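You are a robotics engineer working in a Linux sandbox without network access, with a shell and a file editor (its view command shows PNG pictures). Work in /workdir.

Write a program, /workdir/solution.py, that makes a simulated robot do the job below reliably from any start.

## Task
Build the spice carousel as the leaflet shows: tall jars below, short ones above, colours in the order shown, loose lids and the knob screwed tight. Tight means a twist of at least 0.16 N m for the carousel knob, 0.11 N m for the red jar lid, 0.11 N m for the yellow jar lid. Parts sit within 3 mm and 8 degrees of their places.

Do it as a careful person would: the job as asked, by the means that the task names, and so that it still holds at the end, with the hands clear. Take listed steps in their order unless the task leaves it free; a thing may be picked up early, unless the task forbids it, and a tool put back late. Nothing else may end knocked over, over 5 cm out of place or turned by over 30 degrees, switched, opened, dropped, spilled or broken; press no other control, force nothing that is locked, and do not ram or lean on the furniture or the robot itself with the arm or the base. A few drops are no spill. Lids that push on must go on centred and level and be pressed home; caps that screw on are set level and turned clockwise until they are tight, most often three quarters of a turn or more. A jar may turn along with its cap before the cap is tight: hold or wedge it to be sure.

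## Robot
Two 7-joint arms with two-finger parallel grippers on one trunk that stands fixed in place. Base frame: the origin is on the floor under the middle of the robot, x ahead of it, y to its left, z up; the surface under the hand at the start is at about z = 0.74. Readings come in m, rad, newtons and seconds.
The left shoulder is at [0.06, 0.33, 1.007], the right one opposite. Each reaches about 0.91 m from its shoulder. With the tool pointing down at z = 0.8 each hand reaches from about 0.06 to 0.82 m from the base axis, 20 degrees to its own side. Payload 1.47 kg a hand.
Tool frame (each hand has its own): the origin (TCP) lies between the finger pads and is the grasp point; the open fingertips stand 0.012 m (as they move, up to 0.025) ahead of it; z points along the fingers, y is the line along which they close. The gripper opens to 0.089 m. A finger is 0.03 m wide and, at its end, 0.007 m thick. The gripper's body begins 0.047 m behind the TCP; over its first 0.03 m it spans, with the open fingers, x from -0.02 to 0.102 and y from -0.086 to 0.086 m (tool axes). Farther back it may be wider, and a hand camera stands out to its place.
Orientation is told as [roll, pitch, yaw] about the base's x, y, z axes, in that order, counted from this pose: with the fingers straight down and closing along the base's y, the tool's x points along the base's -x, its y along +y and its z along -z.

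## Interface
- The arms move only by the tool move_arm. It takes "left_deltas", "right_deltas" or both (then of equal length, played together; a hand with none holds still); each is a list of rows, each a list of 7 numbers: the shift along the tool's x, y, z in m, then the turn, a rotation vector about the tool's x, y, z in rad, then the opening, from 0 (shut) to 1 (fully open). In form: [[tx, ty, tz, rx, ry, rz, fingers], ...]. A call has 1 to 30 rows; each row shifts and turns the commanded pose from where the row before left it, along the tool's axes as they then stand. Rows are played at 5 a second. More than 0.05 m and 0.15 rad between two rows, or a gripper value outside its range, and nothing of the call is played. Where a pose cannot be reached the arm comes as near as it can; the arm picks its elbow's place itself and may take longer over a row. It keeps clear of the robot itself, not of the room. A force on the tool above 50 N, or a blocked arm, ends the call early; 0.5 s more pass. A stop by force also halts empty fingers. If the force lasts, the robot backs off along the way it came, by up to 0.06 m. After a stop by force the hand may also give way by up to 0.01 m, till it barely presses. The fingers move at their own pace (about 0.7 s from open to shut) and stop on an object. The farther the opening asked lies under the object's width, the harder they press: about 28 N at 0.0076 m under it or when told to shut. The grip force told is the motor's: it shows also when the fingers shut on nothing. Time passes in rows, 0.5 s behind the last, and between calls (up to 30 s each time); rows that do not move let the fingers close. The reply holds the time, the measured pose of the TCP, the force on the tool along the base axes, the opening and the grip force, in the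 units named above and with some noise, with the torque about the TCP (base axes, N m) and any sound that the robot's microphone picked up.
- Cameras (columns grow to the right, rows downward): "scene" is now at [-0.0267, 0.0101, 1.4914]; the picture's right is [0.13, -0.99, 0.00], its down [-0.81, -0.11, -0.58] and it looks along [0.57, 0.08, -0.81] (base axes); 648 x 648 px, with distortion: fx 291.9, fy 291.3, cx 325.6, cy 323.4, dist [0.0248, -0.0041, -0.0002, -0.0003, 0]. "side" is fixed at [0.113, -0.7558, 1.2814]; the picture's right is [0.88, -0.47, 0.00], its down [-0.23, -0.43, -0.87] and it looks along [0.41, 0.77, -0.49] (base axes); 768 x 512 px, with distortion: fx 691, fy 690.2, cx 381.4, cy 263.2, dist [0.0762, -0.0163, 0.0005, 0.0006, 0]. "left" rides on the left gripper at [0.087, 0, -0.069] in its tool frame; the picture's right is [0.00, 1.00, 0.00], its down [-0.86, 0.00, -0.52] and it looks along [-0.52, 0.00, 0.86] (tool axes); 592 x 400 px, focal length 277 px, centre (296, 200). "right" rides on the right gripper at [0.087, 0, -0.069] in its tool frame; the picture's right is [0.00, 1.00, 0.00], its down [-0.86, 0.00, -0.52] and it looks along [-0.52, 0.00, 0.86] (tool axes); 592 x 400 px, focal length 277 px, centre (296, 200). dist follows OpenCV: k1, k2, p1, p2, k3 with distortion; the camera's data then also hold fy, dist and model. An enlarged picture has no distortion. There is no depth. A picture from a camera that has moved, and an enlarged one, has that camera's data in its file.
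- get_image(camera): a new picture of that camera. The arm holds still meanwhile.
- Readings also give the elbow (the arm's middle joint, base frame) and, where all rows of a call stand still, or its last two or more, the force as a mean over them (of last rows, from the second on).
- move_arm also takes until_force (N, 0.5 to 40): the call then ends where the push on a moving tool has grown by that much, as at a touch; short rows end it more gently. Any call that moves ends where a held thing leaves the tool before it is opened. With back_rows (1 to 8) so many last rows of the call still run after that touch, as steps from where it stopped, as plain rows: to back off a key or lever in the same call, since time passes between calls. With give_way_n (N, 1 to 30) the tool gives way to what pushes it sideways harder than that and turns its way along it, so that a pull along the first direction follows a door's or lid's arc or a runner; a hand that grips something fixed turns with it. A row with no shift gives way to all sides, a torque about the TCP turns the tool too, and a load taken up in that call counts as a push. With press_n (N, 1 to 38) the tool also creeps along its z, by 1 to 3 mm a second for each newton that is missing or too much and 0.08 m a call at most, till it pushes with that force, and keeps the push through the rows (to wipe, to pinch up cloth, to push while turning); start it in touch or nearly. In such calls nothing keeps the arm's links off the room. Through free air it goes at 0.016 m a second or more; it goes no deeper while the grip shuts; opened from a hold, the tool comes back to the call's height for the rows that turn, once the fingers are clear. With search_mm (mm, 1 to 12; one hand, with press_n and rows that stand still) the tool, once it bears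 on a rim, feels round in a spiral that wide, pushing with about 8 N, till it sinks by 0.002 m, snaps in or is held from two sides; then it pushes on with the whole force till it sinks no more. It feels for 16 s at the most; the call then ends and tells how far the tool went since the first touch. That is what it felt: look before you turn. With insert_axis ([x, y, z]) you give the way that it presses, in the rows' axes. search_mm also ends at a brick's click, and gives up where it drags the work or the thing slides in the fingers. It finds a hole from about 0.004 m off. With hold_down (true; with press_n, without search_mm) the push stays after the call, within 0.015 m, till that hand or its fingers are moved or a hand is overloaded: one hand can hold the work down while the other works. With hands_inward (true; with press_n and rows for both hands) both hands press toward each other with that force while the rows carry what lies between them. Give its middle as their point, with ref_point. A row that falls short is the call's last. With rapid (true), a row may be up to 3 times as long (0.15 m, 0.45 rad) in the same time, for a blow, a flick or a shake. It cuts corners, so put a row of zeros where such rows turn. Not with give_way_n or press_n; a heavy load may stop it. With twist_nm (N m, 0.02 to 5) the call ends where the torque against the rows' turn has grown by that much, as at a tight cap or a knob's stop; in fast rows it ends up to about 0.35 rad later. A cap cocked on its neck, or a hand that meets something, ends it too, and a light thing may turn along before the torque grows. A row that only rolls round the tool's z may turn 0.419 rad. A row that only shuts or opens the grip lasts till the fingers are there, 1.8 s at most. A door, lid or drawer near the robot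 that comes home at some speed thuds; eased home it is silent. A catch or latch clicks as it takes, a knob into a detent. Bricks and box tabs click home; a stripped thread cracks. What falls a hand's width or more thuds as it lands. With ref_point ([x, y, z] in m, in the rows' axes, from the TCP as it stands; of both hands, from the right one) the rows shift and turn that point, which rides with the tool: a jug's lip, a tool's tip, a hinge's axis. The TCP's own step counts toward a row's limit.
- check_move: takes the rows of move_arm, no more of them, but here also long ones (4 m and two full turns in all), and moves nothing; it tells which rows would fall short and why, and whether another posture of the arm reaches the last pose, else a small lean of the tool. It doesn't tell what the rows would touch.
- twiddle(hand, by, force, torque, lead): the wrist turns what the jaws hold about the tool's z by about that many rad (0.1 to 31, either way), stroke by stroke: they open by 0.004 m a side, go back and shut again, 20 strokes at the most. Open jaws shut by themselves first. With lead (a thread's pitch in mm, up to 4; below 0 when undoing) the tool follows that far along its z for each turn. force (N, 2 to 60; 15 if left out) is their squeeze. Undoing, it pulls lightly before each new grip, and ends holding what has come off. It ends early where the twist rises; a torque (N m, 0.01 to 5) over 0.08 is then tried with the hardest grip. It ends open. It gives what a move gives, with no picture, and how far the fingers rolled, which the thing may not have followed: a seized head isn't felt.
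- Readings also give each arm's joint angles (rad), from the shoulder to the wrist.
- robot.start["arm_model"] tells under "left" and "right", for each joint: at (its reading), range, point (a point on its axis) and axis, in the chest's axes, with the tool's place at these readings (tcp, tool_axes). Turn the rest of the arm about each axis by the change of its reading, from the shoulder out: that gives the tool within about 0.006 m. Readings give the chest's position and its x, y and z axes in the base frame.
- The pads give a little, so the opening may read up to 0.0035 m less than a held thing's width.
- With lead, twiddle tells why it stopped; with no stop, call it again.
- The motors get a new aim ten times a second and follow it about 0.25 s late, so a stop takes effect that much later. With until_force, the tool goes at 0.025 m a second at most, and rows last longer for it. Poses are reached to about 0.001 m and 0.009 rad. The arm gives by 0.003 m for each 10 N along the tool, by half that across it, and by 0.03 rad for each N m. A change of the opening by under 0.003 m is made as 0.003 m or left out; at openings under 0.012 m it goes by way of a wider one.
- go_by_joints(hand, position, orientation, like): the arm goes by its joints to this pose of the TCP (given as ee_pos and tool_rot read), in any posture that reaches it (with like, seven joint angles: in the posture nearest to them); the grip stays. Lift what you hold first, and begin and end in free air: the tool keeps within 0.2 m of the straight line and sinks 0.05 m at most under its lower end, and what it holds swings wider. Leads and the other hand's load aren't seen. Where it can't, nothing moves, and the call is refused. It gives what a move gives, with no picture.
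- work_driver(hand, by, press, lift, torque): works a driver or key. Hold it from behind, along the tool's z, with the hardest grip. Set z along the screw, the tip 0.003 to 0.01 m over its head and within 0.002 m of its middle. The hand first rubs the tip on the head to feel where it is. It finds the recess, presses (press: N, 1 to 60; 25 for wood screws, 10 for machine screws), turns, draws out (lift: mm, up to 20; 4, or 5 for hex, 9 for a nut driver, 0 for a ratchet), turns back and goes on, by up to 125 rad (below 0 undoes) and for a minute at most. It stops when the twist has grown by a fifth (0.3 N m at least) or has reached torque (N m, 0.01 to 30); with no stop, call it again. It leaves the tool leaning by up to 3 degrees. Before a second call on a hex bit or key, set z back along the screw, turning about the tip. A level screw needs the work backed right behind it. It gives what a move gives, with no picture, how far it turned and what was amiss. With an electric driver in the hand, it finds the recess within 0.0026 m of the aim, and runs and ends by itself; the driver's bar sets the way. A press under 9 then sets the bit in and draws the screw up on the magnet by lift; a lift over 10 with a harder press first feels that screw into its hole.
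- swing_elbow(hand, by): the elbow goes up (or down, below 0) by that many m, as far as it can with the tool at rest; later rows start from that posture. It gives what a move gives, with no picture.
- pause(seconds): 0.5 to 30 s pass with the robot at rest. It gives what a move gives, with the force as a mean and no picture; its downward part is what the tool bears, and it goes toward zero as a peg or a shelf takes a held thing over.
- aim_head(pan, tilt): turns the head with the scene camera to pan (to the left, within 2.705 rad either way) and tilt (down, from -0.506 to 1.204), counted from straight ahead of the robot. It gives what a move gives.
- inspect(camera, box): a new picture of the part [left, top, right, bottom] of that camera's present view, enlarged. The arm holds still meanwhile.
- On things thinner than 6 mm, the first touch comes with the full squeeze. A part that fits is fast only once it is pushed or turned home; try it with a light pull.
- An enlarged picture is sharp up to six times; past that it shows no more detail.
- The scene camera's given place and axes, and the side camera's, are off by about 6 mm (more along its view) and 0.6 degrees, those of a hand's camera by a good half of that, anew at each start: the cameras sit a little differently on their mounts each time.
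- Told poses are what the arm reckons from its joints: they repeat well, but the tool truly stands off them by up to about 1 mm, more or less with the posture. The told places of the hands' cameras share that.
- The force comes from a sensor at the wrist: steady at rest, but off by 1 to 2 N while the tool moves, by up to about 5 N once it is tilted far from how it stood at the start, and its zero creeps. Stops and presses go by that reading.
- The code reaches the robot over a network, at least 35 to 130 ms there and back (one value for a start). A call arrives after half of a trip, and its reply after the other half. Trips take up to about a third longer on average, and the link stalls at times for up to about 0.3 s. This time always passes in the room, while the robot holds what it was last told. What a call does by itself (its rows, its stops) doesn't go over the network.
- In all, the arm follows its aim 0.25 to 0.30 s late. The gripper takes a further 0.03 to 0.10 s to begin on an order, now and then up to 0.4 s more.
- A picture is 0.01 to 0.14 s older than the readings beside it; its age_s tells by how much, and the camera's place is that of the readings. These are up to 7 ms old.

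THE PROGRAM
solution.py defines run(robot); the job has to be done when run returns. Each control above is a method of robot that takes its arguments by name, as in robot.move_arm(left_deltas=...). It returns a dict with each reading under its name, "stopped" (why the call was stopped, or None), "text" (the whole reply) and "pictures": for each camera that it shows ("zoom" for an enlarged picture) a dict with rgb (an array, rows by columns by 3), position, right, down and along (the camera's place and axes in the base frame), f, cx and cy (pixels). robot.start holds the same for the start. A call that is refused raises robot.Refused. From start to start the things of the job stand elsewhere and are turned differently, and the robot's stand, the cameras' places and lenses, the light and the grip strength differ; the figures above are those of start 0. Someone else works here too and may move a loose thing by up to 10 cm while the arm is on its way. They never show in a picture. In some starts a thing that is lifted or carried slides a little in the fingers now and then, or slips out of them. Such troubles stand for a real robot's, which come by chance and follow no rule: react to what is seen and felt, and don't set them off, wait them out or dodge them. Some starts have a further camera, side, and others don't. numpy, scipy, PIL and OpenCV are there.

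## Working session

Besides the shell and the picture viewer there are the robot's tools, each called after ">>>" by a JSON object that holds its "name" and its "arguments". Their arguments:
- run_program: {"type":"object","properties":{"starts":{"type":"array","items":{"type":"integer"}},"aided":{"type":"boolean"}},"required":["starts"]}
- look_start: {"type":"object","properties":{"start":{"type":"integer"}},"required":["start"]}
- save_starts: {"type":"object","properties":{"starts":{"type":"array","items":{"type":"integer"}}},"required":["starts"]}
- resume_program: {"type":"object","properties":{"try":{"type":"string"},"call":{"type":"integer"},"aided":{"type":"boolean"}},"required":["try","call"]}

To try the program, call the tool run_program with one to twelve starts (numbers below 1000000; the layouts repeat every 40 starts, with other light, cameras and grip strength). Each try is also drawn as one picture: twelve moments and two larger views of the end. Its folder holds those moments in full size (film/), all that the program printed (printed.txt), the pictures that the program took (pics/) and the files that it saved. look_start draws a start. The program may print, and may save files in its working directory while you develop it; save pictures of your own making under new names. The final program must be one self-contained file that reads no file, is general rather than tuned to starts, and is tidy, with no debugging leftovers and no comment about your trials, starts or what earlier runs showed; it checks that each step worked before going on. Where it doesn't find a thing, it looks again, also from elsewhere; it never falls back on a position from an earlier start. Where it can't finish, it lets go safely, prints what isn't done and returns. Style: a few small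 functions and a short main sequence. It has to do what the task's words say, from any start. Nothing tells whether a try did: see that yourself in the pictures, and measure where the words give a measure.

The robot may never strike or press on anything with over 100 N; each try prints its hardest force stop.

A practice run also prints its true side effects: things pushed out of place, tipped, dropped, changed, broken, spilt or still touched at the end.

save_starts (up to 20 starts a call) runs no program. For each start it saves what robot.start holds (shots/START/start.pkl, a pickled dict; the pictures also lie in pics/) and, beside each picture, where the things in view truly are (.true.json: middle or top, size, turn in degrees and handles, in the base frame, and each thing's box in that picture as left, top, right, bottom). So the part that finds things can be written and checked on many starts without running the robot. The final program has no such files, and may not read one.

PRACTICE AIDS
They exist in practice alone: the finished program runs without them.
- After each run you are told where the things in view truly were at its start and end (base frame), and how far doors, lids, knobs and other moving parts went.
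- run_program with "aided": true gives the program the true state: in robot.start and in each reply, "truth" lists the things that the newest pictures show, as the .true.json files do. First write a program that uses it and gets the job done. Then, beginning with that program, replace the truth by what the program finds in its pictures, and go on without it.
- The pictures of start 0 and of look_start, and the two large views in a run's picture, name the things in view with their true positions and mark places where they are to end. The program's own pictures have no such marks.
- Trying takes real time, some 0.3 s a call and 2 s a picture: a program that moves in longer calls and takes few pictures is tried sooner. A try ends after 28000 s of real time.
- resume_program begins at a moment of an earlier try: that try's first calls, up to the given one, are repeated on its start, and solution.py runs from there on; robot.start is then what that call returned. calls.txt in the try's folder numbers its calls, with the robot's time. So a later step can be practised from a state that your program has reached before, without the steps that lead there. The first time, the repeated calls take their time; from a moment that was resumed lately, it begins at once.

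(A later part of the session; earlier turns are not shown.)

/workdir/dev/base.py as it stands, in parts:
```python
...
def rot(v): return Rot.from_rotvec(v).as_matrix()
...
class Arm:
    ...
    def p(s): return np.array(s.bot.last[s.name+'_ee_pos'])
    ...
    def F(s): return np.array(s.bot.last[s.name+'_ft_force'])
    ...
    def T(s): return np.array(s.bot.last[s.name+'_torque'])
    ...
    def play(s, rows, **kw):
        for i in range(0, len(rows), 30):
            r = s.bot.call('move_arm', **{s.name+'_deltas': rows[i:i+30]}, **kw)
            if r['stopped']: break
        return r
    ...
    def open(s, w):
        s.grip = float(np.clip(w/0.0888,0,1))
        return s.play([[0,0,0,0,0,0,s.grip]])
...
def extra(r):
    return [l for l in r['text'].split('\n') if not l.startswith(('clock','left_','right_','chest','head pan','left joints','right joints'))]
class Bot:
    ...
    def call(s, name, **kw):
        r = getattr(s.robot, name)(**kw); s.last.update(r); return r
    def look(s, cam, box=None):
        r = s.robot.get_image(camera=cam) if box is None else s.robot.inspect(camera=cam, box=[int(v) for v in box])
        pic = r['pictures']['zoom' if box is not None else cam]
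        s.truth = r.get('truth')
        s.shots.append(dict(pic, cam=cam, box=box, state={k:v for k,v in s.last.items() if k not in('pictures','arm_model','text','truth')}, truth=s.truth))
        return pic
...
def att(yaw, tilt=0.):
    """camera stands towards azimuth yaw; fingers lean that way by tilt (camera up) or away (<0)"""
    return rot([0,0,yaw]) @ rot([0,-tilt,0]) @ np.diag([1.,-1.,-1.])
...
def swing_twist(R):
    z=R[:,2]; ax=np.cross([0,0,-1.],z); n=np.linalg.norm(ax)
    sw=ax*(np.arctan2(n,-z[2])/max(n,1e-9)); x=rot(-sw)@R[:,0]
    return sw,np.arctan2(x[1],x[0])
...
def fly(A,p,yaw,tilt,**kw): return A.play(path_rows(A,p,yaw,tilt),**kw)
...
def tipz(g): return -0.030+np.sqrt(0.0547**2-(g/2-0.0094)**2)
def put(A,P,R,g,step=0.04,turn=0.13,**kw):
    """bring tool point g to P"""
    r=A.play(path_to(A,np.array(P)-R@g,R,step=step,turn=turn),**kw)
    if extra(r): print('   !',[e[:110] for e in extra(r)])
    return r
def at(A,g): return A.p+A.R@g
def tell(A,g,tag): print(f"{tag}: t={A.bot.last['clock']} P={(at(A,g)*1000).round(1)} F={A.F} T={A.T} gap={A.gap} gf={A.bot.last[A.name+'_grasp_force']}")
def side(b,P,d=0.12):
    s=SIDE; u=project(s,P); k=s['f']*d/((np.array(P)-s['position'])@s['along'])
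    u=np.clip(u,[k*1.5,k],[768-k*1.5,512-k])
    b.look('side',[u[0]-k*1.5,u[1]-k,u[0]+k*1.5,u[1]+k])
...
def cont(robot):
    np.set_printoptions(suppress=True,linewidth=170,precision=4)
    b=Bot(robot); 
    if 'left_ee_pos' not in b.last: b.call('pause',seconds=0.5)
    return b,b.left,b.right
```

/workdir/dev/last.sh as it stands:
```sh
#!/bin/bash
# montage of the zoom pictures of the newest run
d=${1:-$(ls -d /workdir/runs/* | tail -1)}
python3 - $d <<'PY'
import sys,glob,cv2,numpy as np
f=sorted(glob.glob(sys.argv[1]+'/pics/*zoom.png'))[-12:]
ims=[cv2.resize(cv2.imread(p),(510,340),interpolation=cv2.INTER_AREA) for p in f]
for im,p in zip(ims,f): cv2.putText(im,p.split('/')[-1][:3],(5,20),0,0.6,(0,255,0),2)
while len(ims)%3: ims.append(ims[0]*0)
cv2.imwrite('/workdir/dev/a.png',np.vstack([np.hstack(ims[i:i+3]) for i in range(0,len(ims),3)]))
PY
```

View /workdir/dev/a.png

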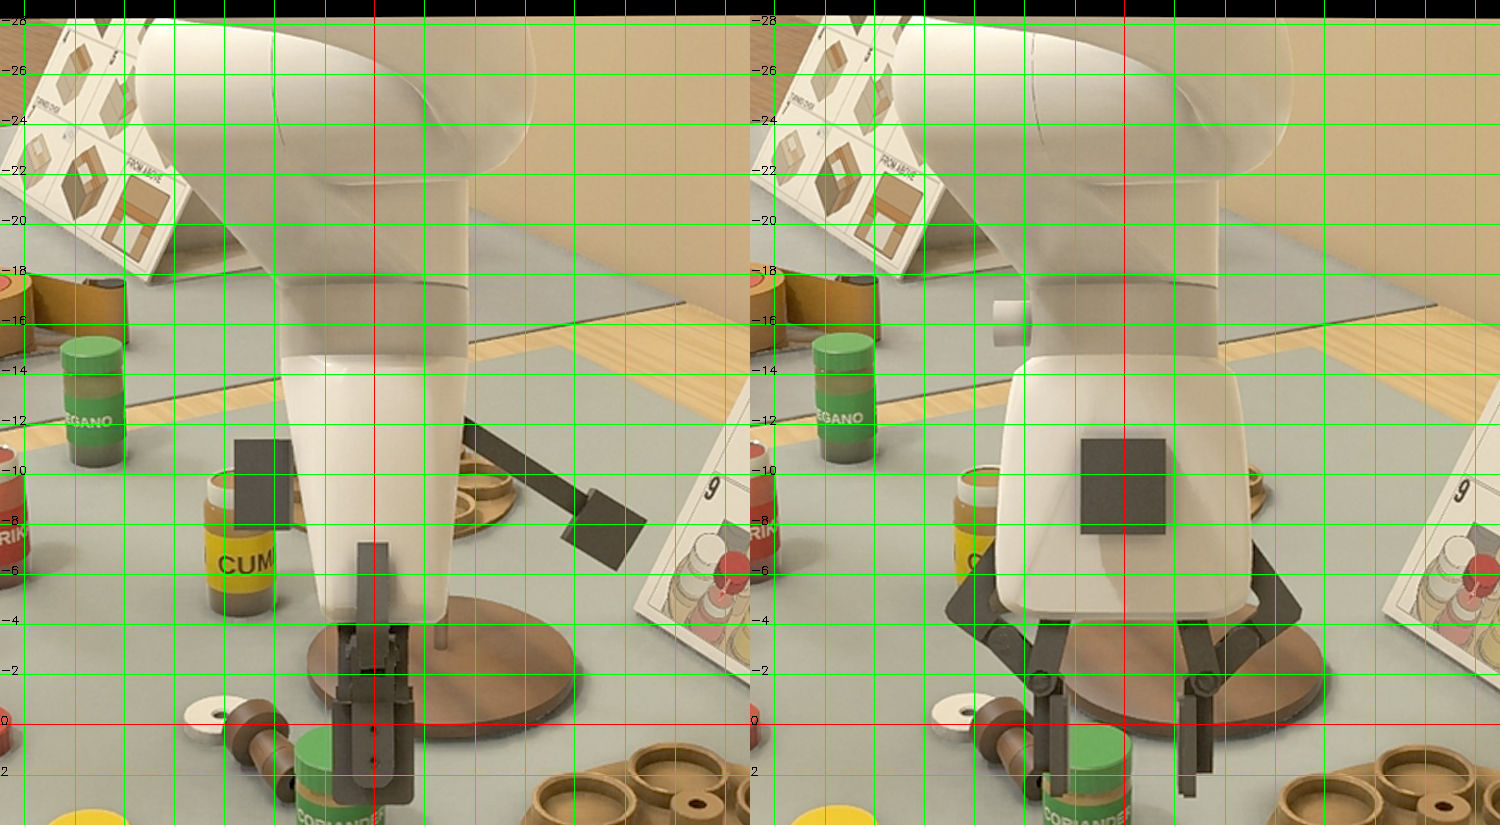

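```bash
cd /workdir
cat > dev/hm.py <<'EOF'
from base import *
def boxes(g):
    h,t=g/2,tipz(g)
    return np.array([[-.015,.015,h,h+.007,t-.038,t],[-.009,.009,h,h+.013,t-.038,t-.008],[-.014,.014,h-.002,h+.019,-.047,t-.038],
     [-.007,.007,h,h+.033,-.047,-.028],[-.007,.007,-1,.055+.35*g,-.07,-.038],[-.025,.029,-1,.051,-.085,-.047],[-.037,.037,-1,.052,-.22,-.085],
     [-.056,0,-1,.017,-.119,-.082],[.075,.112,-1,.013,-.096,-.062],[.035,.08,-1,.007,-.125,-.082],[-.06,.06,-1,.06,-.3,-.2]])
def dist(p,R,g,pts):
    q=(pts-p)@R; q[:,1]=abs(q[:,1]); B=boxes(g)
    d=np.maximum(B[:,None,0::2]-q,q-B[:,None,1::2])
    return (np.linalg.norm(np.maximum(d,0),axis=2)+np.minimum(d.max(2),0)).min()
def skin(g):
    out=[]
    for b in boxes(g):
        b=b.copy(); b[2]=max(b[2],0)
        G=np.stack(np.meshgrid(*[np.linspace(b[i],b[i+1],2+int((b[i+1]-b[i])/0.012)) for i in (0,2,4)]),-1).reshape(-1,3)
        G=G[(np.isclose(G,b[0::2])|np.isclose(G,b[1::2])).sum(1)>=2]; out+=[G,G*[1,-1,1]]
    return np.vstack(out)
def cyl(c,r,z0,z1):
    a=np.linspace(0,2*np.pi,int(r*800)+4); return np.array([[c[0]+r*np.cos(t),c[1]+r*np.sin(t),z] for t in a for z in np.linspace(z0,z1,2+int((z1-z0)/0.008))])
def reach(side,p,R):
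    S=np.array([.06,.33*side,1.007]); w=p-.2467*R[:,2]-S; ax=w@R[:,2]; lat=np.sqrt(w@w-ax*ax)
    return .649-np.hypot(ax,lat-.076)
def lean(head,tilt,up): return att(head,tilt) if up else att(head+np.pi,-tilt)
EOF
cd dev && cat > s1.py <<'EOF'
from hm import *
np.set_printoptions(linewidth=200,precision=0,suppress=True)
D=np.radians
# jar at origin, rod at +x ; B heading 0
SK=skin(0.055)
for tier,(top,zB) in enumerate(((.861,.810),(.931,.897))):
  for tB,up in ((50,0),(58,0)) if tier==0 else ((55,0),(70,0),(85,0),(80,1)):
    RB=lean(0,D(tB),up); pB=np.array([0,0,zB])-RB@[0,0,tipz(.042)-.006]; P=pB+SK@RB.T
    obst=np.vstack([cyl([.058,0],.004,.85,.917)]+[cyl([.029,s*.0502],.0215,top-.02,top) for s in (1,-1)])
    print('tier',tier,'B',tB,up,'low z',P[:,2].min().round(3))
    for upA in (1,):
      for tA in (0,10,20,30,40,50):
        row=[]
        for h in range(0,181,15):
            R=lean(D(h),D(tA),upA); low=np.array([-.015*np.sign(tA),0,tipz(.043)]); 
            g=np.array([-.008 if tA else -.005,0,tipz(.043)-.004]); p=np.array([0,0,top])-R@g; p[2]+=top-.008-(p+R@low)[2]
            row.append(f'{dist(p,R,.047,P)*1000:3.0f}/{dist(p,R,.047,obst)*1000:2.0f}')
        print(' A',upA,tA,' '.join(row))
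EOF
python3 s1.py
```

```text
tier 0 B 50 0 low z 0.775
 A 1 0  12/ 1   9/ 0   6/ 1   2/ 1   1/ 6  -6/-1  -4/-3  -4/ 3  -7/ 0  -2/ 0  -2/ 1   4/ 3  -9/ 7
 A 1 10  10/-0   7/ 1   4/ 1  -1/ 4  -4/ 8  -7/ 5  -5/-2  -6/ 0  -3/ 0   0/ 3   3/ 2   4/ 3  10/ 8
 A 1 20   1/ 2  -0/ 3  -5/ 2  -5/ 3  -7/ 7  -6/11  -7/-1  -3/-4  -3/ 1   0/-1   3/ 3   6/ 4  12/ 8
 A 1 30  -7/ 4 -10/ 5 -11/ 3 -12/ 3 -12/ 6  -7/11  -3/ 7  -2/-3  -2/-5   0/-5   3/-5   6/-0  12/ 1
 A 1 40 -29/ 7 -25/ 5 -26/ 3 -18/ 3 -12/ 5  -6/10  -3/13  -2/ 2  -0/-7   0/-7   4/-11   7/-11  14/-12
 A 1 50 -46/ 9 -50/ 6 -32/ 3 -20/ 2  -9/ 4  -9/ 8  -4/11  -2/ 8   3/-4   3/-7   6/-11  11/-16  17/-17
tier 0 B 58 0 low z 0.757
 A 1 0  17/ 1  13/ 0  11/ 1  12/ 1   9/ 6  -1/-1  -2/-3  -1/ 3   1/ 0   6/ 0  10/ 1   9/ 3   9/ 7
 A 1 10  19/-0  15/ 1  13/ 1   9/ 4   4/ 8  -1/ 5  -2/-2  -0/ 0   4/ 0   6/ 3   9/ 2  12/ 3  15/ 8
 A 1 20  10/ 2  10/ 3   5/ 2   5/ 3  -1/ 7  -3/11  -2/-1   1/-4   5/ 1   6/-1   8/ 3  12/ 4  19/ 8
 A 1 30  -2/ 4  -3/ 5  -4/ 3  -4/ 3  -5/ 6  -5/11  -2/ 7   6/-3   6/-5   7/-5   9/-5  13/-0  20/ 1
 A 1 40  -7/ 7  -9/ 5 -10/ 3  -9/ 3  -5/ 5  -7/10   4/13   6/ 2   8/-7   9/-7  12/-11  17/-11  23/-12
 A 1 50 -33/ 9 -29/ 6 -17/ 3 -13/ 2  -4/ 4  -2/ 8   3/11   7/ 8  10/-4  12/-7  15/-11  19/-16  23/-17
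tier 1 B 55 0 low z 0.851
 A 1 0   1/ 1   0/ 0   0/ 1   0/ 1  -3/ 6  -6/11  -4/ 9  -7/ 3  -7/ 0  -5/ 0  -4/ 1  -4/ 3  -8/ 7
 A 1 10   5/-0   1/ 1   1/ 1  -4/ 4  -5/ 8  -7/13  -4/ 6  -6/ 0  -1/ 0  -0/ 3   1/ 2  -1/ 3  -1/ 8
 A 1 20  -5/ 2  -5/ 3  -9/ 2 -10/ 3 -11/ 7  -8/12  -7/ 6  -1/ 3   2/ 2   1/ 4   1/ 3   1/ 4   3/ 8
 A 1 30 -17/ 4 -15/ 5 -15/ 3 -15/ 3 -14/ 6  -8/11  -2/10  -0/ 7   4/ 5   1/ 4   0/ 3   3/ 4   7/ 7
 A 1 40 -21/ 7 -19/ 5 -18/ 3 -17/ 3 -12/ 5  -7/10  -3/15   2/10   3/ 7   1/ 6   1/ 3   5/ 4   9/ 6
 A 1 50 -47/ 9 -46/ 6 -31/ 3 -21/ 2 -16/ 4  -5/ 8  -6/11   3/13   2/ 8   1/ 6   1/ 2   4/ 4   8/ 4
tier 1 B 70 0 low z 0.819
 A 1 0   7/ 1   4/ 0   5/ 1   4/ 1   4/ 6   3/11   3/ 9   3/ 3   6/ 0   4/ 0   5/ 1   2/ 3   4/ 7
 A 1 10   8/-0   6/ 1   5/ 1   6/ 4   7/ 8   3/13   3/ 6   6/ 0   6/ 0   4/ 3   6/ 2   6/ 3   7/ 8
 A 1 20   8/ 2   6/ 3   6/ 2   7/ 3   4/ 7   1/12   3/ 6  11/ 3   7/ 2   5/ 4   7/ 3   9/ 4  12/ 8
 A 1 30   4/ 4   4/ 5   5/ 3   2/ 3  -0/ 6  -2/11   4/10  13/ 7   7/ 5   5/ 4   7/ 3   9/ 4  11/ 7
 A 1 40 -11/ 7  -7/ 5  -5/ 3  -4/ 3  -5/ 5  -4/10   9/15  12/10   8/ 7   6/ 6   6/ 3   8/ 4  11/ 6
 A 1 50 -17/ 9 -14/ 6 -14/ 3 -10/ 2  -6/ 4   2/ 8  11/11  12/13   8/ 8   6/ 6   6/ 2   8/ 4  11/ 4
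tier 1 B 85 0 low z 0.792
 A 1 0  11/ 1  10/ 0  10/ 1  10/ 1  10/ 6   9/11  11/ 9  14/ 3  10/ 0  10/ 0  10/ 1  10/ 3  10/ 7
 A 1 10  11/-0  10/ 1  11/ 1  12/ 4  13/ 8  14/13  15/ 6  16/ 0  12/ 0  11/ 3  11/ 2  11/ 3  12/ 8
 A 1 20  11/ 2  10/ 3  11/ 2  13/ 3  15/ 7  18/12  19/ 6  16/ 3  12/ 2  11/ 4  11/ 3  11/ 4  12/ 8
 A 1 30  11/ 4  10/ 5  11/ 3  13/ 3  17/ 6  20/11  23/10  17/ 7  13/ 5  11/ 4  10/ 3  11/ 4  12/ 7
 A 1 40  11/ 7  11/ 5  11/ 3  12/ 3  17/ 5  21/10  23/15  18/10  13/ 7  11/ 6  10/ 3  11/ 4  12/ 6
 A 1 50  -0/ 9   0/ 6  10/ 3  11/ 2  13/ 4  17/ 8  23/11  18/13  14/ 8  11/ 6  10/ 2  11/ 4  12/ 4
tier 1 B 80 1 low z 0.859
 A 1 0   9/ 1   8/ 0   8/ 1   9/ 1   5/ 6   1/11  -2/ 9  -6/ 3  -0/ 0  -0/ 0   8/ 1  -2/ 3 -12/ 7
 A 1 10  -0/-0  -1/ 1   1/ 1  -0/ 4  -0/ 8  -7/13  -4/ 6   0/ 0   4/ 0   9/ 3  10/ 2   0/ 3   0/ 8
 A 1 20 -11/ 2 -11/ 3  -4/ 2  -5/ 3  -6/ 7  -6/12  -5/ 6   8/ 3  11/ 2   9/ 4   9/ 3  11/ 4  12/ 8
 A 1 30 -15/ 4 -12/ 5 -11/ 3  -8/ 3  -5/ 6  -6/11   4/10  13/ 7  11/ 5   8/ 4   9/ 3  11/ 4  13/ 7
 A 1 40 -20/ 7 -23/ 5 -17/ 3 -15/ 3  -7/ 5  -3/10  11/15  16/10  12/ 7   9/ 6   9/ 3  11/ 4  12/ 6
 A 1 50 -28/ 9 -28/ 6 -17/ 3 -16/ 2  -4/ 4   6/ 8  18/11  16/13  12/ 8   9/ 6   9/ 2  11/ 4  12/ 4
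```

```bash
cd /workdir
cat > dev/e8.py <<'EOF'
def tr(b,*names):
    b.look('scene'); print('    ',[(t['name'][-6:],t['centre'],t['yaw'],t['tilt']) for t in b.truth if any(n in t['name'] for n in names)])
def swing(A,c,a,n,dz=0,**kw):
    rows=[]; p,R=A.p,A.R; Q=rot([0,0,a/n])
    for i in range(n):
        q=c+Q@(p-c)+Z*dz/n; rows.append(list(map(float,[*(R.T@(q-p)),*(R.T@Z*a/n),A.grip]))); p,R=q,Q@R
    return A.play(rows,**kw)
def run(robot):
    b,A,B=cont(robot); rod=np.array([0.624,0.0885,0.917])
    # turn carousel by the paprika jar
    g=np.array([0.005,0,tipz(0.042)-0.010]); P=np.array([0.582,0.131,0.843]); R=att(-0.8,0.4); A.grip=0.05/0.0888
    put(A,P+0.1*Z,R,g); put(A,P+0.03*Z,R,g); put(A,P,R,g); A.open(0.02); tell(A,g,'grip')
    for i in range(2): swing(A,rod,0.5,8); tell(A,g,'swung'); tr(b,'tray','foot')
    A.open(0.05); put(A,at(A,g)+0.13*Z,A.R,g); tr(b,'tray','foot','paprika')
    fly(A,[0.35,0.5,1.1],0.3,0.4)
    A,B=B,A
    R=att(0.4,0.66); g=np.array([-0.012,0,tipz(0.023)-0.003]); A.grip=0.04/0.0888
    P=np.array([0.489,-0.171,0.806]); put(A,P+0.15*Z,R,g); put(A,P+0.03*Z,R,g); put(A,P,R,g); A.open(0); tell(A,g,'sleeve')
    put(A,P+0.2*Z,R,g); R=att(0.6,0.66); put(A,rod+0.09*Z,R,g); put(A,rod+0.066*Z,R,g); put(A,rod+0.066*Z,R,g); A.bot.look('right'); side(b,rod,0.1)
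    for i in range(2): put(A,[*rod[:2],0.861],R,g,until_force=8); tell(A,g,'down')
    side(b,rod,0.1); A.open(0.034); put(A,rod+0.06*Z,R,g); tr(b,'sleeve','foot')
    P=np.array([0.637,-0.126,0.764]); R=att(0.4,0.66); A.grip=0.04/0.0888
    put(A,P+0.22*Z,R,g); put(A,P+0.03*Z,R,g); put(A,P,R,g); A.open(0); tell(A,g,'hub')
    put(A,P+0.2*Z,R,g); R=att(0.6,0.66); put(A,rod+0.04*Z,R,g); put(A,rod+0.024*Z,R,g); put(A,rod+0.024*Z,R,g); A.bot.look('right')
    for i in range(2): put(A,[*rod[:2],0.889],R,g,until_force=8); tell(A,g,'down')
    tr(b,'tray','sleeve','foot'); swing(A,rod,-0.6,6); tr(b,'tray','sleeve','foot')
    A.open(0.04); put(A,rod+0.08*Z,A.R,g); fly(A,[0.35,-0.35,1.1],-0.3,0.4); side(b,rod,0.1)
    A,B=B,A
    # knob
    P=np.array([0.4938,0.055,0.7625]); g=np.array([0,0,tipz(0.033)-0.012]); R=att(np.pi/2,-0.68); A.grip=0.05/0.0888
    put(A,P+0.25*Z,R,g); put(A,P+0.04*Z,R,g); put(A,P+0.004*Z,R,g,until_force=6); A.open(0.0); tell(A,g,'knob'); side(b,P,0.1)
    put(A,P+0.25*Z,R,g); R=att(-0.4,0.785); put(A,[0.5,0.12,1.0],R,g); b.call('pause',seconds=0.5); side(b,at(A,g),0.08); A.bot.look('left'); B.bot.look('right')
    put(A,rod+0.06*Z,R,g); put(A,rod+0.06*Z,R,g); side(b,rod,0.06);A.bot.look('left')
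EOF
cat dev/base.py dev/e8.py > solution.py
```

```text
(no output)
```

>>> {"name": "resume_program", "arguments": {"try": "013_start0", "call": 83, "aided": true}}

```text
start 0: the program ran to its end; ended at 210 s after 61 calls; force stops 1, the hardest at 56 N; side effects: none; picture: runs/022_start0/film.png
truly, at the start (base frame, m): carousel foot middle [0.624, 0.089, 0.831], turned -89.0 degrees; glide ring middle [0.493, 0.097, 0.75], turned -4.0 degrees; spacer sleeve middle [0.489, -0.17, 0.781], turned -43.0 degrees; carousel tray middle [0.725, 0.326, 0.761], turned 62.0 degrees; paprika jar middle [0.449, 0.333, 0.787], turned 84.0 degrees; cumin jar middle [0.566, 0.226, 0.787], turned -80.0 degrees; oregano jar middle [0.576, 0.486, 0.788], turned -152.0 degrees; salt jar middle [0.429, 0.483, 0.788], turned -24.0 degrees; pepper jar middle [0.374, 0.3, 0.788], turned -123.0 degrees; garlic jar middle [0.362, 0.399, 0.788], turned -132.0 degrees; carousel tray middle [0.637, -0.126, 0.761], turned -89.0 degrees; chili jar middle [0.579, -0.289, 0.772], turned -140.0 degrees; turmeric jar middle [0.387, -0.243, 0.773], turned -52.0 degrees; coriander jar middle [0.495, -0.033, 0.773], turned -116.0 degrees; thyme jar middle [0.488, -0.268, 0.773], turned -148.0 degrees; cloves jar middle [0.417, -0.154, 0.773], turned 133.0 degrees
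truly, at the end (base frame, m): carousel foot middle [0.624, 0.089, 0.831], turned -89.0 degrees; spacer sleeve middle [0.624, 0.089, 0.837], turned -33.0 degrees; carousel tray middle [0.624, 0.089, 0.787], turned 100.0 degrees; paprika jar middle [0.567, 0.077, 0.817], turned 94.0 degrees; cumin jar middle [0.603, 0.034, 0.817], turned -11.0 degrees; oregano jar middle [0.66, 0.045, 0.819], turned -22.0 degrees; salt jar middle [0.429, 0.483, 0.788], turned -24.0 degrees; pepper jar middle [0.374, 0.3, 0.788], turned -123.0 degrees; garlic jar middle [0.586, 0.133, 0.819], turned 179.0 degrees; carousel tray middle [0.624, 0.089, 0.887], turned -106.0 degrees; chili jar middle [0.579, -0.289, 0.772], turned -140.0 degrees; turmeric jar middle [0.387, -0.243, 0.773], turned -52.0 degrees; coriander jar middle [0.495, -0.033, 0.773], turned -116.0 degrees; thyme jar middle [0.488, -0.268, 0.773], turned -148.0 degrees; cloves jar middle [0.417, -0.154, 0.773], turned 133.0 degrees; ginger jar middle [0.392, -0.321, 0.773], turned -54.0 degrees
grip: t=135.1 P=[581.7 131.3 843. ] F=[ 0.1 -0.1  0.8] T=[0.1  0.05 0.  ] gap=0.0417 gf=27.7
swung: t=137.3 P=[566.7 105.1 843.1] F=[-0.2 -0.5  0.7] T=[0.11 0.07 0.  ] gap=0.0417 gf=28.1
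     [('l foot', [0.624, 0.089, 0.831], -89.0, 0), ('l tray', [0.624, 0.089, 0.787], 72.0, 2), ('l tray', [0.637, -0.126, 0.761], -89.0, 0)]
swung: t=139.5 P=[565.6  75.8 843.1] F=[0.5 0.5 0.9] T=[0.14 0.22 0.04] gap=0.0417 gf=28.0
     [('l foot', [0.624, 0.089, 0.831], -89.0, 0), ('l tray', [0.623, 0.089, 0.787], 101.0, 2), ('l tray', [0.637, -0.126, 0.761], -89.0, 0)]
     [('l foot', [0.624, 0.089, 0.831], -89.0, 0), ('l tray', [0.623, 0.089, 0.787], 101.0, 2), ('ka jar', [0.566, 0.076, 0.816], 95.0, 2), ('l tray', [0.637, -0.126, 0.761], -89.0, 0)]
sleeve: t=152.2 P=[ 488.9 -170.7  806.1] F=[-0.2  0.6 -0.2] T=[ 0.01 -0.06 -0.04] gap=0.0213 gf=27.6
down: t=163.7 P=[624.2  88.1 862.9] F=[-0.8 -3.2  1. ] T=[ 0.03 -0.06 -0.02] gap=0.0213 gf=27.9
down: t=164.4 P=[624.   88.2 862.7] F=[-0.4 -3.5  2.9] T=[ 0.04 -0.09 -0.01] gap=0.0213 gf=28.4
     [('l foot', [0.624, 0.089, 0.831], -89.0, 0), ('sleeve', [0.623, 0.088, 0.838], -32.0, 0)]
hub: t=174.3 P=[ 637.  -127.4  764. ] F=[ 0.2  0.6 -0.1] T=[-0.03 -0.03  0.01] gap=0.0232 gf=28.2
down: t=183.5 P=[624.1  88.3 890. ] F=[0.2 0.1 1.2] T=[-0.02 -0.07 -0.02] gap=0.0232 gf=28.1
down: t=184.3 P=[623.9  88.3 890. ] F=[ 0.  -0.1  2.9] T=[-0.05 -0.09 -0.04] gap=0.0232 gf=28.0
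     [('l foot', [0.624, 0.089, 0.831], -89.0, 0), ('sleeve', [0.624, 0.089, 0.837], -32.0, 0), ('l tray', [0.624, 0.089, 0.787], 100.0, 0), ('l tray', [0.623, 0.089, 0.887], -77.0, 0)]
     [('l foot', [0.624, 0.089, 0.831], -89.0, 0), ('sleeve', [0.624, 0.089, 0.837], -33.0, 0), ('l tray', [0.624, 0.089, 0.787], 100.0, 0), ('l tray', [0.623, 0.089, 0.887], -112.0, 0)]
   ! ['stops so far: 1, the hardest at 56 N', 'stopped in row 6 (left hand): the force on the tool passed its limit at 56 N (the readings are from after the ']
   ! ['stops so far: 1, the hardest at 56 N', 'stopped in row 1 (left hand): the force on the tool changed by as much as was asked; the commanded pose now li']
knob: t=200.3 P=[498.3  47.5 845.3] F=[-0.6  0.5  0.3] T=[-0.01 -0.01  0.02] gap=0.0 gf=14.8
   ! ['stops so far: 1, the hardest at 56 N']
   ! ['stops so far: 1, the hardest at 56 N']
   ! ['stops so far: 1, the hardest at 56 N']
   ! ['stops so far: 1, the hardest at 56 N']
```

```bash
cd /workdir
tail -22 runs/022_start0/calls.txt | tr '\n' ';'
```

```text
123 184.3 s get_image;124 186.1 s move_arm;125 186.2 s get_image;126 188.2 s move_arm;127 189.6 s move_arm;128 193.1 s move_arm;129 193.2 s inspect;130 196.1 s move_arm;131 198.1 s move_arm;132 199.1 s move_arm;133 200.3 s move_arm;134 200.3 s inspect;135 202.0 s move_arm;136 206.1 s move_arm;137 207.2 s pause;138 207.2 s inspect;139 207.3 s get_image;140 207.4 s get_image;141 209.1 s move_arm;142 209.8 s move_arm;143 209.9 s inspect;144 210.0 s get_image;
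```

```bash
cd /workdir && python3 - <<'EOF'
s=open('dev/e8.py').read()
s=s[:s.index('def run')]+'''def run(robot):
    b,A,B=cont(robot); rod=np.array([0.624,0.0885,0.917])
    P=np.array([0.4935,0.0375,0.761]); g=np.array([0,0,tipz(0.06)-0.008]); R=att(0,0.5); A.grip=0.072/0.0888
    put(A,P+0.25*Z-[0.1,0,0],R,g); put(A,P+0.06*Z-[0.03,0,0],R,g);put(A,P+0.03*Z,R,g); put(A,P+0.002*Z,R,g,until_force=6); A.open(0.0); tell(A,g,'knob'); side(b,P,0.1)
    put(A,P+0.04*Z,R,g); P=np.array([0.47,0.17,0.7635]); R=att(-np.pi/2,0.5); put(A,P+0.1*Z,R,g); put(A,P,R,g,until_force=6); A.open(0.072); put(A,P+0.15*Z,R,g)
    # head now points to +x
    P=P+[0.0175,0,0]; P[2]=0.7625; g=np.array([0,0,tipz(0.033)-0.010]); A.grip=0.05/0.0888
    side(b,P,0.1); A.bot.look('left')
    P0=np.array([0.47,0.17,0.7635]); g0=np.array([0,0,tipz(0.06)-0.008]); A.grip=0.072/0.0888
    put(A,P0+0.03*Z,R,g0); put(A,P0,R,g0); A.open(0); put(A,P0+0.1*Z,R,g0); R=att(np.pi/2,0.5); P0=np.array([0.54,0.3,0.7635]); put(A,P0+0.15*Z,R,g0); put(A,P0+0.02*Z,R,g0); put(A,P0,R,g0,until_force=6); A.open(0.072); put(A,P0+0.15*Z,R,g0)
    # head points to -x
    P=P0-[0.0175,0,0]; P[2]=0.7625; R=att(np.pi,-0.68); A.grip=0.05/0.0888
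    put(A,P+0.2*Z,att(2.0,0),g); put(A,P+0.2*Z,R,g); put(A,P+0.04*Z,R,g);  put(A,P+0.002*Z,R,g,until_force=6); A.open(0.0); tell(A,g,'knob'); side(b,P,0.1)
    put(A,P+0.25*Z,R,g); R=att(-0.4,0.785); put(A,[0.5,0.2,1.0],att(2.0,0.0),g); put(A,[0.5,0.12,1.0],R,g); b.call('pause',seconds=0.5); side(b,at(A,g),0.08); A.bot.look('left')
    put(A,rod+0.06*Z,R,g); put(A,rod+0.06*Z,R,g); side(b,rod,0.06);A.bot.look('left')
'''
open('dev/e9.py','w').write(s)
EOF
cat dev/base.py dev/e9.py > solution.py
```

```text
(no output)
```

>>> {"name": "resume_program", "arguments": {"try": "022_start0", "call": 129}}

```text
start 0: the program ran to its end; ended at 267 s after 40 calls; force stops 1, the hardest at 50 N; side effects: none; picture: runs/023_start0/film.png
truly, at the start (base frame, m): carousel foot middle [0.624, 0.089, 0.831], turned -89.0 degrees; glide ring middle [0.493, 0.097, 0.75], turned -4.0 degrees; spacer sleeve middle [0.489, -0.17, 0.781], turned -43.0 degrees; carousel tray middle [0.725, 0.326, 0.761], turned 62.0 degrees; paprika jar middle [0.449, 0.333, 0.787], turned 84.0 degrees; cumin jar middle [0.566, 0.226, 0.787], turned -80.0 degrees; oregano jar middle [0.576, 0.486, 0.788], turned -152.0 degrees; salt jar middle [0.429, 0.483, 0.788], turned -24.0 degrees; pepper jar middle [0.374, 0.3, 0.788], turned -123.0 degrees; garlic jar middle [0.362, 0.399, 0.788], turned -132.0 degrees; carousel tray middle [0.637, -0.126, 0.761], turned -89.0 degrees; chili jar middle [0.579, -0.289, 0.772], turned -140.0 degrees; turmeric jar middle [0.387, -0.243, 0.773], turned -52.0 degrees; coriander jar middle [0.495, -0.033, 0.773], turned -116.0 degrees; thyme jar middle [0.488, -0.268, 0.773], turned -148.0 degrees; cloves jar middle [0.417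, -0.154, 0.773], turned 133.0 degrees
truly, at the end (base frame, m): carousel foot middle [0.624, 0.089, 0.831], turned -89.0 degrees; spacer sleeve middle [0.624, 0.089, 0.837], turned -33.0 degrees; carousel tray middle [0.624, 0.089, 0.787], turned 100.0 degrees; paprika jar middle [0.567, 0.078, 0.817], turned 94.0 degrees; cumin jar middle [0.603, 0.034, 0.817], turned -11.0 degrees; oregano jar middle [0.66, 0.045, 0.819], turned -23.0 degrees; salt jar middle [0.429, 0.483, 0.788], turned -24.0 degrees; pepper jar middle [0.374, 0.3, 0.788], turned -123.0 degrees; garlic jar middle [0.586, 0.134, 0.819], turned 179.0 degrees; carousel tray middle [0.623, 0.089, 0.887], turned -112.0 degrees; chili jar middle [0.579, -0.289, 0.772], turned -140.0 degrees; turmeric jar middle [0.387, -0.243, 0.773], turned -52.0 degrees; coriander jar middle [0.496, -0.033, 0.773], turned -117.0 degrees; thyme jar middle [0.488, -0.268, 0.773], turned -148.0 degrees; cloves jar middle [0.417, -0.154, 0.773], turned 133.0 degrees; ginger jar middle [0.392, -0.321, 0.773], turned -54.0 degrees
knob: t=203.9 P=[494.   38.2 763.9] F=[ 0.1 -0.4  3. ] T=[0.16 0.09 0.03] gap=0.0588 gf=27.8
   ! ['stopped in row 3 (left hand): the force on the tool changed by as much as was asked; the commanded pose now li']
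   ! ['stops so far: 1, the hardest at 50 N', 'stopped in row 5 (left hand): the force on the tool passed its limit at 50 N (the readings are from after the ']
   ! ['stops so far: 1, the hardest at 50 N', 'stopped in row 1 (left hand): the force on the tool changed by as much as was asked; the commanded pose now li']
knob: t=247.0 P=[521.8 299.8 826. ] F=[0.7 0.2 1.2] T=[ 0.05  0.23 -0.06] gap=0.0 gf=22.5
   ! ['stops so far: 1, the hardest at 50 N']
   ! ['stops so far: 1, the hardest at 50 N']
   ! ['stops so far: 1, the hardest at 50 N']
   ! ['stops so far: 1, the hardest at 50 N']
   ! ['stops so far: 1, the hardest at 50 N']
```

```bash
cd /workdir && bash dev/last.sh
```

```text
(no output)
```

View /workdir/runs/023_start0/film.png

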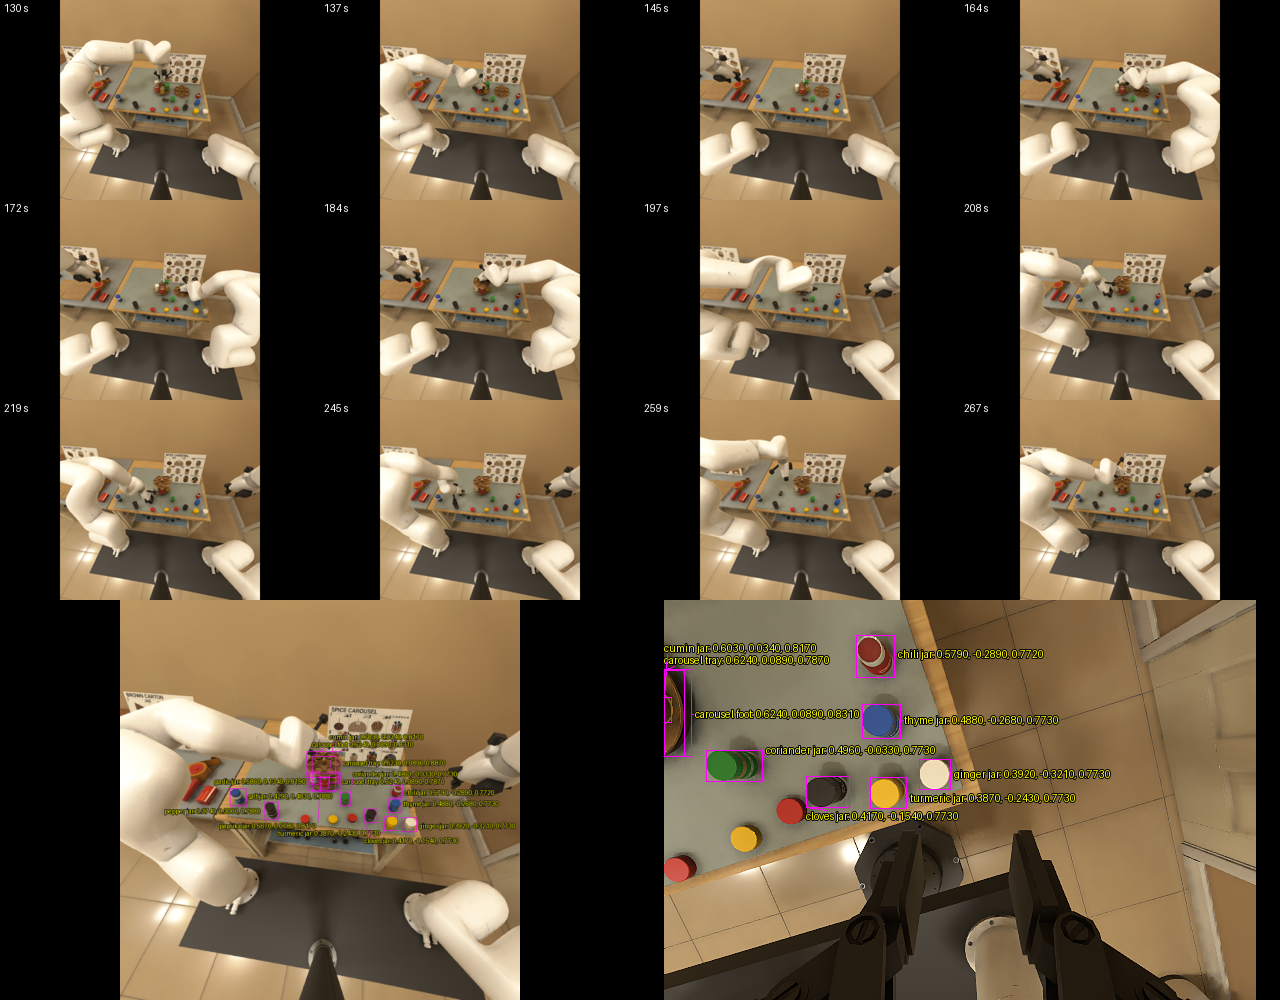

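```bash
cd /workdir && python3 - <<'EOF'
s=open('dev/e9.py').read()
a=s.index("    put(A,P+0.04*Z,R,g); P=np.array([0.47"); b=s.index("    # head points to -x")
s=s[:a]+"    put(A,P+0.04*Z,R,g); put(A,[0.44,0.05,0.95],R,g); g0=g; R=att(np.pi/2,0.1); P0=np.array([0.68,0.33,0.765]); put(A,P0+0.2*Z,R,g0); put(A,P0+0.02*Z,R,g0); put(A,P0,R,g0,until_force=6); A.open(0.072); put(A,P0+0.15*Z,R,g0)\n"+s[b:]
s=s.replace("R=att(0,0.5); A.grip=0.072","R=att(0,0.5); A.grip=0.072").replace("R=att(np.pi/2,0.1)","R=att(np.pi/2,0.3)")
open('dev/e9.py','w').write(s)
EOF
cat dev/base.py dev/e9.py > solution.py
```

```text
(no output)
```

>>> {"name": "resume_program", "arguments": {"try": "022_start0", "call": 129}}

```text
start 0: the program ran to its end; ended at 251 s after 31 calls; force stops 0; side effects: spice knob is still touched; picture: runs/024_start0/film.png
truly, at the start (base frame, m): carousel foot middle [0.624, 0.089, 0.831], turned -89.0 degrees; glide ring middle [0.493, 0.097, 0.75], turned -4.0 degrees; spacer sleeve middle [0.489, -0.17, 0.781], turned -43.0 degrees; carousel tray middle [0.725, 0.326, 0.761], turned 62.0 degrees; paprika jar middle [0.449, 0.333, 0.787], turned 84.0 degrees; cumin jar middle [0.566, 0.226, 0.787], turned -80.0 degrees; oregano jar middle [0.576, 0.486, 0.788], turned -152.0 degrees; salt jar middle [0.429, 0.483, 0.788], turned -24.0 degrees; pepper jar middle [0.374, 0.3, 0.788], turned -123.0 degrees; garlic jar middle [0.362, 0.399, 0.788], turned -132.0 degrees; carousel tray middle [0.637, -0.126, 0.761], turned -89.0 degrees; chili jar middle [0.579, -0.289, 0.772], turned -140.0 degrees; turmeric jar middle [0.387, -0.243, 0.773], turned -52.0 degrees; coriander jar middle [0.495, -0.033, 0.773], turned -116.0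 degrees; thyme jar middle [0.488, -0.268, 0.773], turned -148.0 degrees; cloves jar middle [0.417, -0.154, 0.773], turned 133.0 degrees
truly, at the end (base frame, m): carousel foot middle [0.624, 0.089, 0.831], turned -89.0 degrees; carousel tray middle [0.624, 0.089, 0.787], turned 100.0 degrees; paprika jar middle [0.567, 0.078, 0.817], turned 94.0 degrees; cumin jar middle [0.603, 0.034, 0.817], turned -11.0 degrees; oregano jar middle [0.66, 0.045, 0.819], turned -23.0 degrees; salt jar middle [0.429, 0.483, 0.788], turned -24.0 degrees; pepper jar middle [0.374, 0.3, 0.788], turned -123.0 degrees; garlic jar middle [0.586, 0.134, 0.819], turned 179.0 degrees; carousel tray middle [0.623, 0.089, 0.887], turned -112.0 degrees; chili jar middle [0.579, -0.289, 0.772], turned -140.0 degrees; turmeric jar middle [0.387, -0.243, 0.773], turned -52.0 degrees; coriander jar middle [0.496, -0.033, 0.773], turned -117.0 degrees; thyme jar middle [0.488, -0.268, 0.773], turned -148.0 degrees; cloves jar middle [0.417, -0.154, 0.773], turned 133.0 degrees; ginger jar middle [0.392, -0.321, 0.773], turned -54.0 degrees; carousel knob middle [0.625, 0.088, 0.954], turned 172.0 degrees
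knob: t=203.6 P=[493.3  38.4 763.6] F=[ 0.3 -0.3  0.4] T=[0.07 0.08 0.  ] gap=0.0596 gf=27.6
knob: t=230.6 P=[661.9 329.4 764.9] F=[ 0.2 -0.4  3. ] T=[ 0.    0.11 -0.03] gap=0.0319 gf=28.1
```

```bash
cd /workdir && bash dev/last.sh; ls runs/024_start0/pics | tail; tail -3 runs/024_start0/calls.txt
```

```text
183_zoom.json
183_zoom.png
190_zoom.json
190_zoom.png
191_left.json
191_left.png
194_zoom.json
194_zoom.png
195_left.json
195_left.png
158 250.5 s move_arm
159 250.5 s inspect
160 250.6 s get_image
```

```bash
cd /workdir && python3 -c "
import cv2,numpy as np,glob
f=sorted(glob.glob('runs/024_start0/pics/*.png'))[-6:]
ims=[cv2.resize(cv2.imread(p),(510,340),interpolation=cv2.INTER_AREA) for p in f]
cv2.imwrite('dev/a.png',np.vstack([np.hstack(ims[:3]),np.hstack(ims[3:])]))"
```

```text
(no output)
```

View /workdir/dev/a.png

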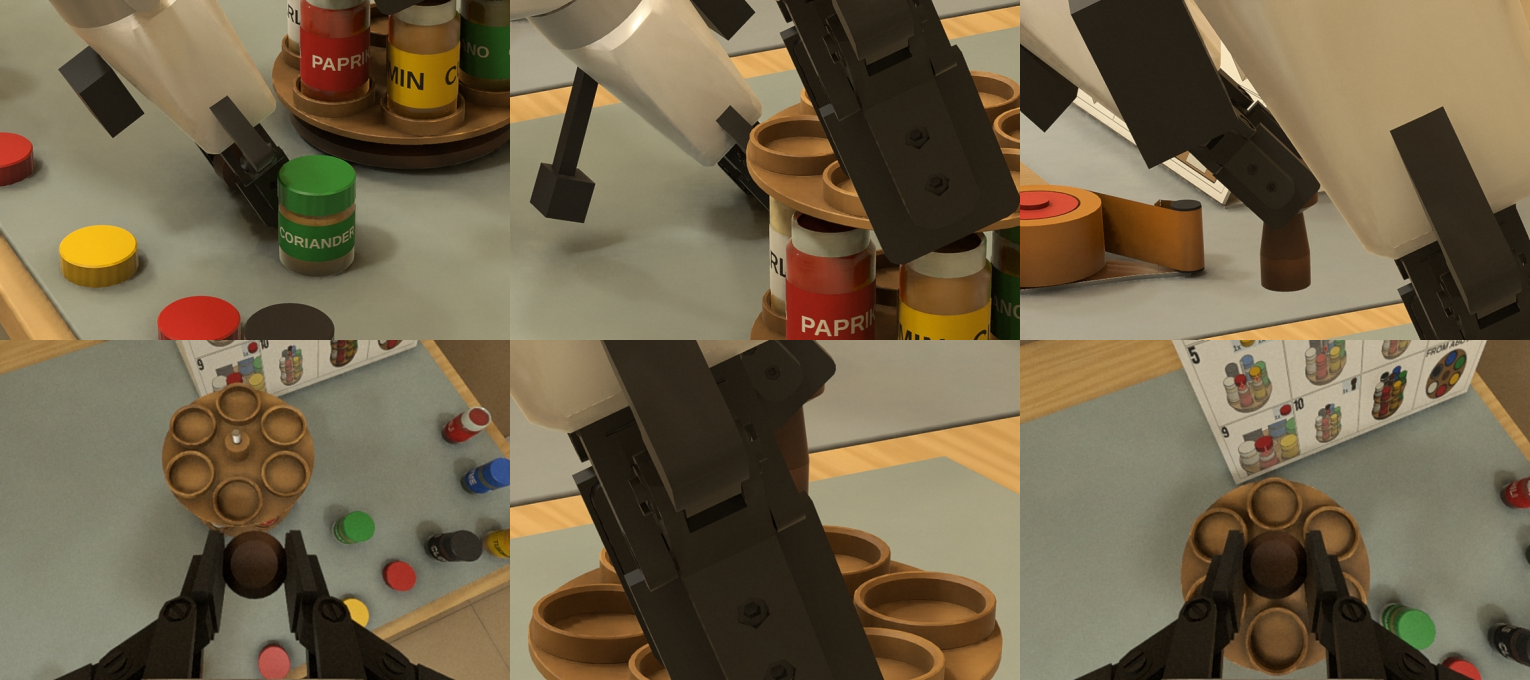

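```bash
cd /workdir && python3 - <<'EOF'
s=open('dev/e8.py').read()
s=s[:s.index('def run')]+'''def run(robot):
    b,A,B=cont(robot); rod=np.array([0.624,0.0885,0.917]); g=np.array([0,0,tipz(0.033)-0.010]); A.grip=0
    fly(B,[0.2,-0.4,1.15],-0.6,0.2)
    def st(tag): print(f"{tag} P={(at(A,g)*1000).round(1)} yaw={np.degrees(swing_twist(A.R)[1]):.1f} F={A.F} T={A.T} gap={A.gap}",[e[:80] for e in extra(b.last)])
    P=at(A,g)-[0.001,0,0]; put(A,P,att(0.4,0.785),g); put(A,P,att(0.4,0.785),g); side(b,rod,0.06)
    put(A,P-0.03*Z,A.R,g,until_force=5); st('down'); side(b,rod,0.06)
    for k in range(9):
        for i in range(4):
            swing(A,rod,-0.4,4,dz=-0.0002-0.0004*np.clip(4-A.F[2],-3,3)); A.play([[0,0,0,0,0,0,A.grip]]*3); 
            if i%2 or A.T[2]>0.15: st('t')
            if A.T[2]>0.3: break
        if k%3==0: side(b,rod,0.06)
        if A.T[2]>0.3: break
        P=at(A,g); P[:2]=rod[:2]; A.open(0.044); put(A,P,att(0.4,0.785),g); put(A,P,att(0.4,0.785),g); A.open(0); st('regrip')
    A.open(0.044); put(A,at(A,g)+0.05*Z,A.R,g); side(b,rod,0.06); tr(b,'knob','foot','tray')
'''
open('dev/e9.py','w').write(s)
EOF
cat dev/base.py dev/e9.py > solution.py
```

```text
(no output)
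```

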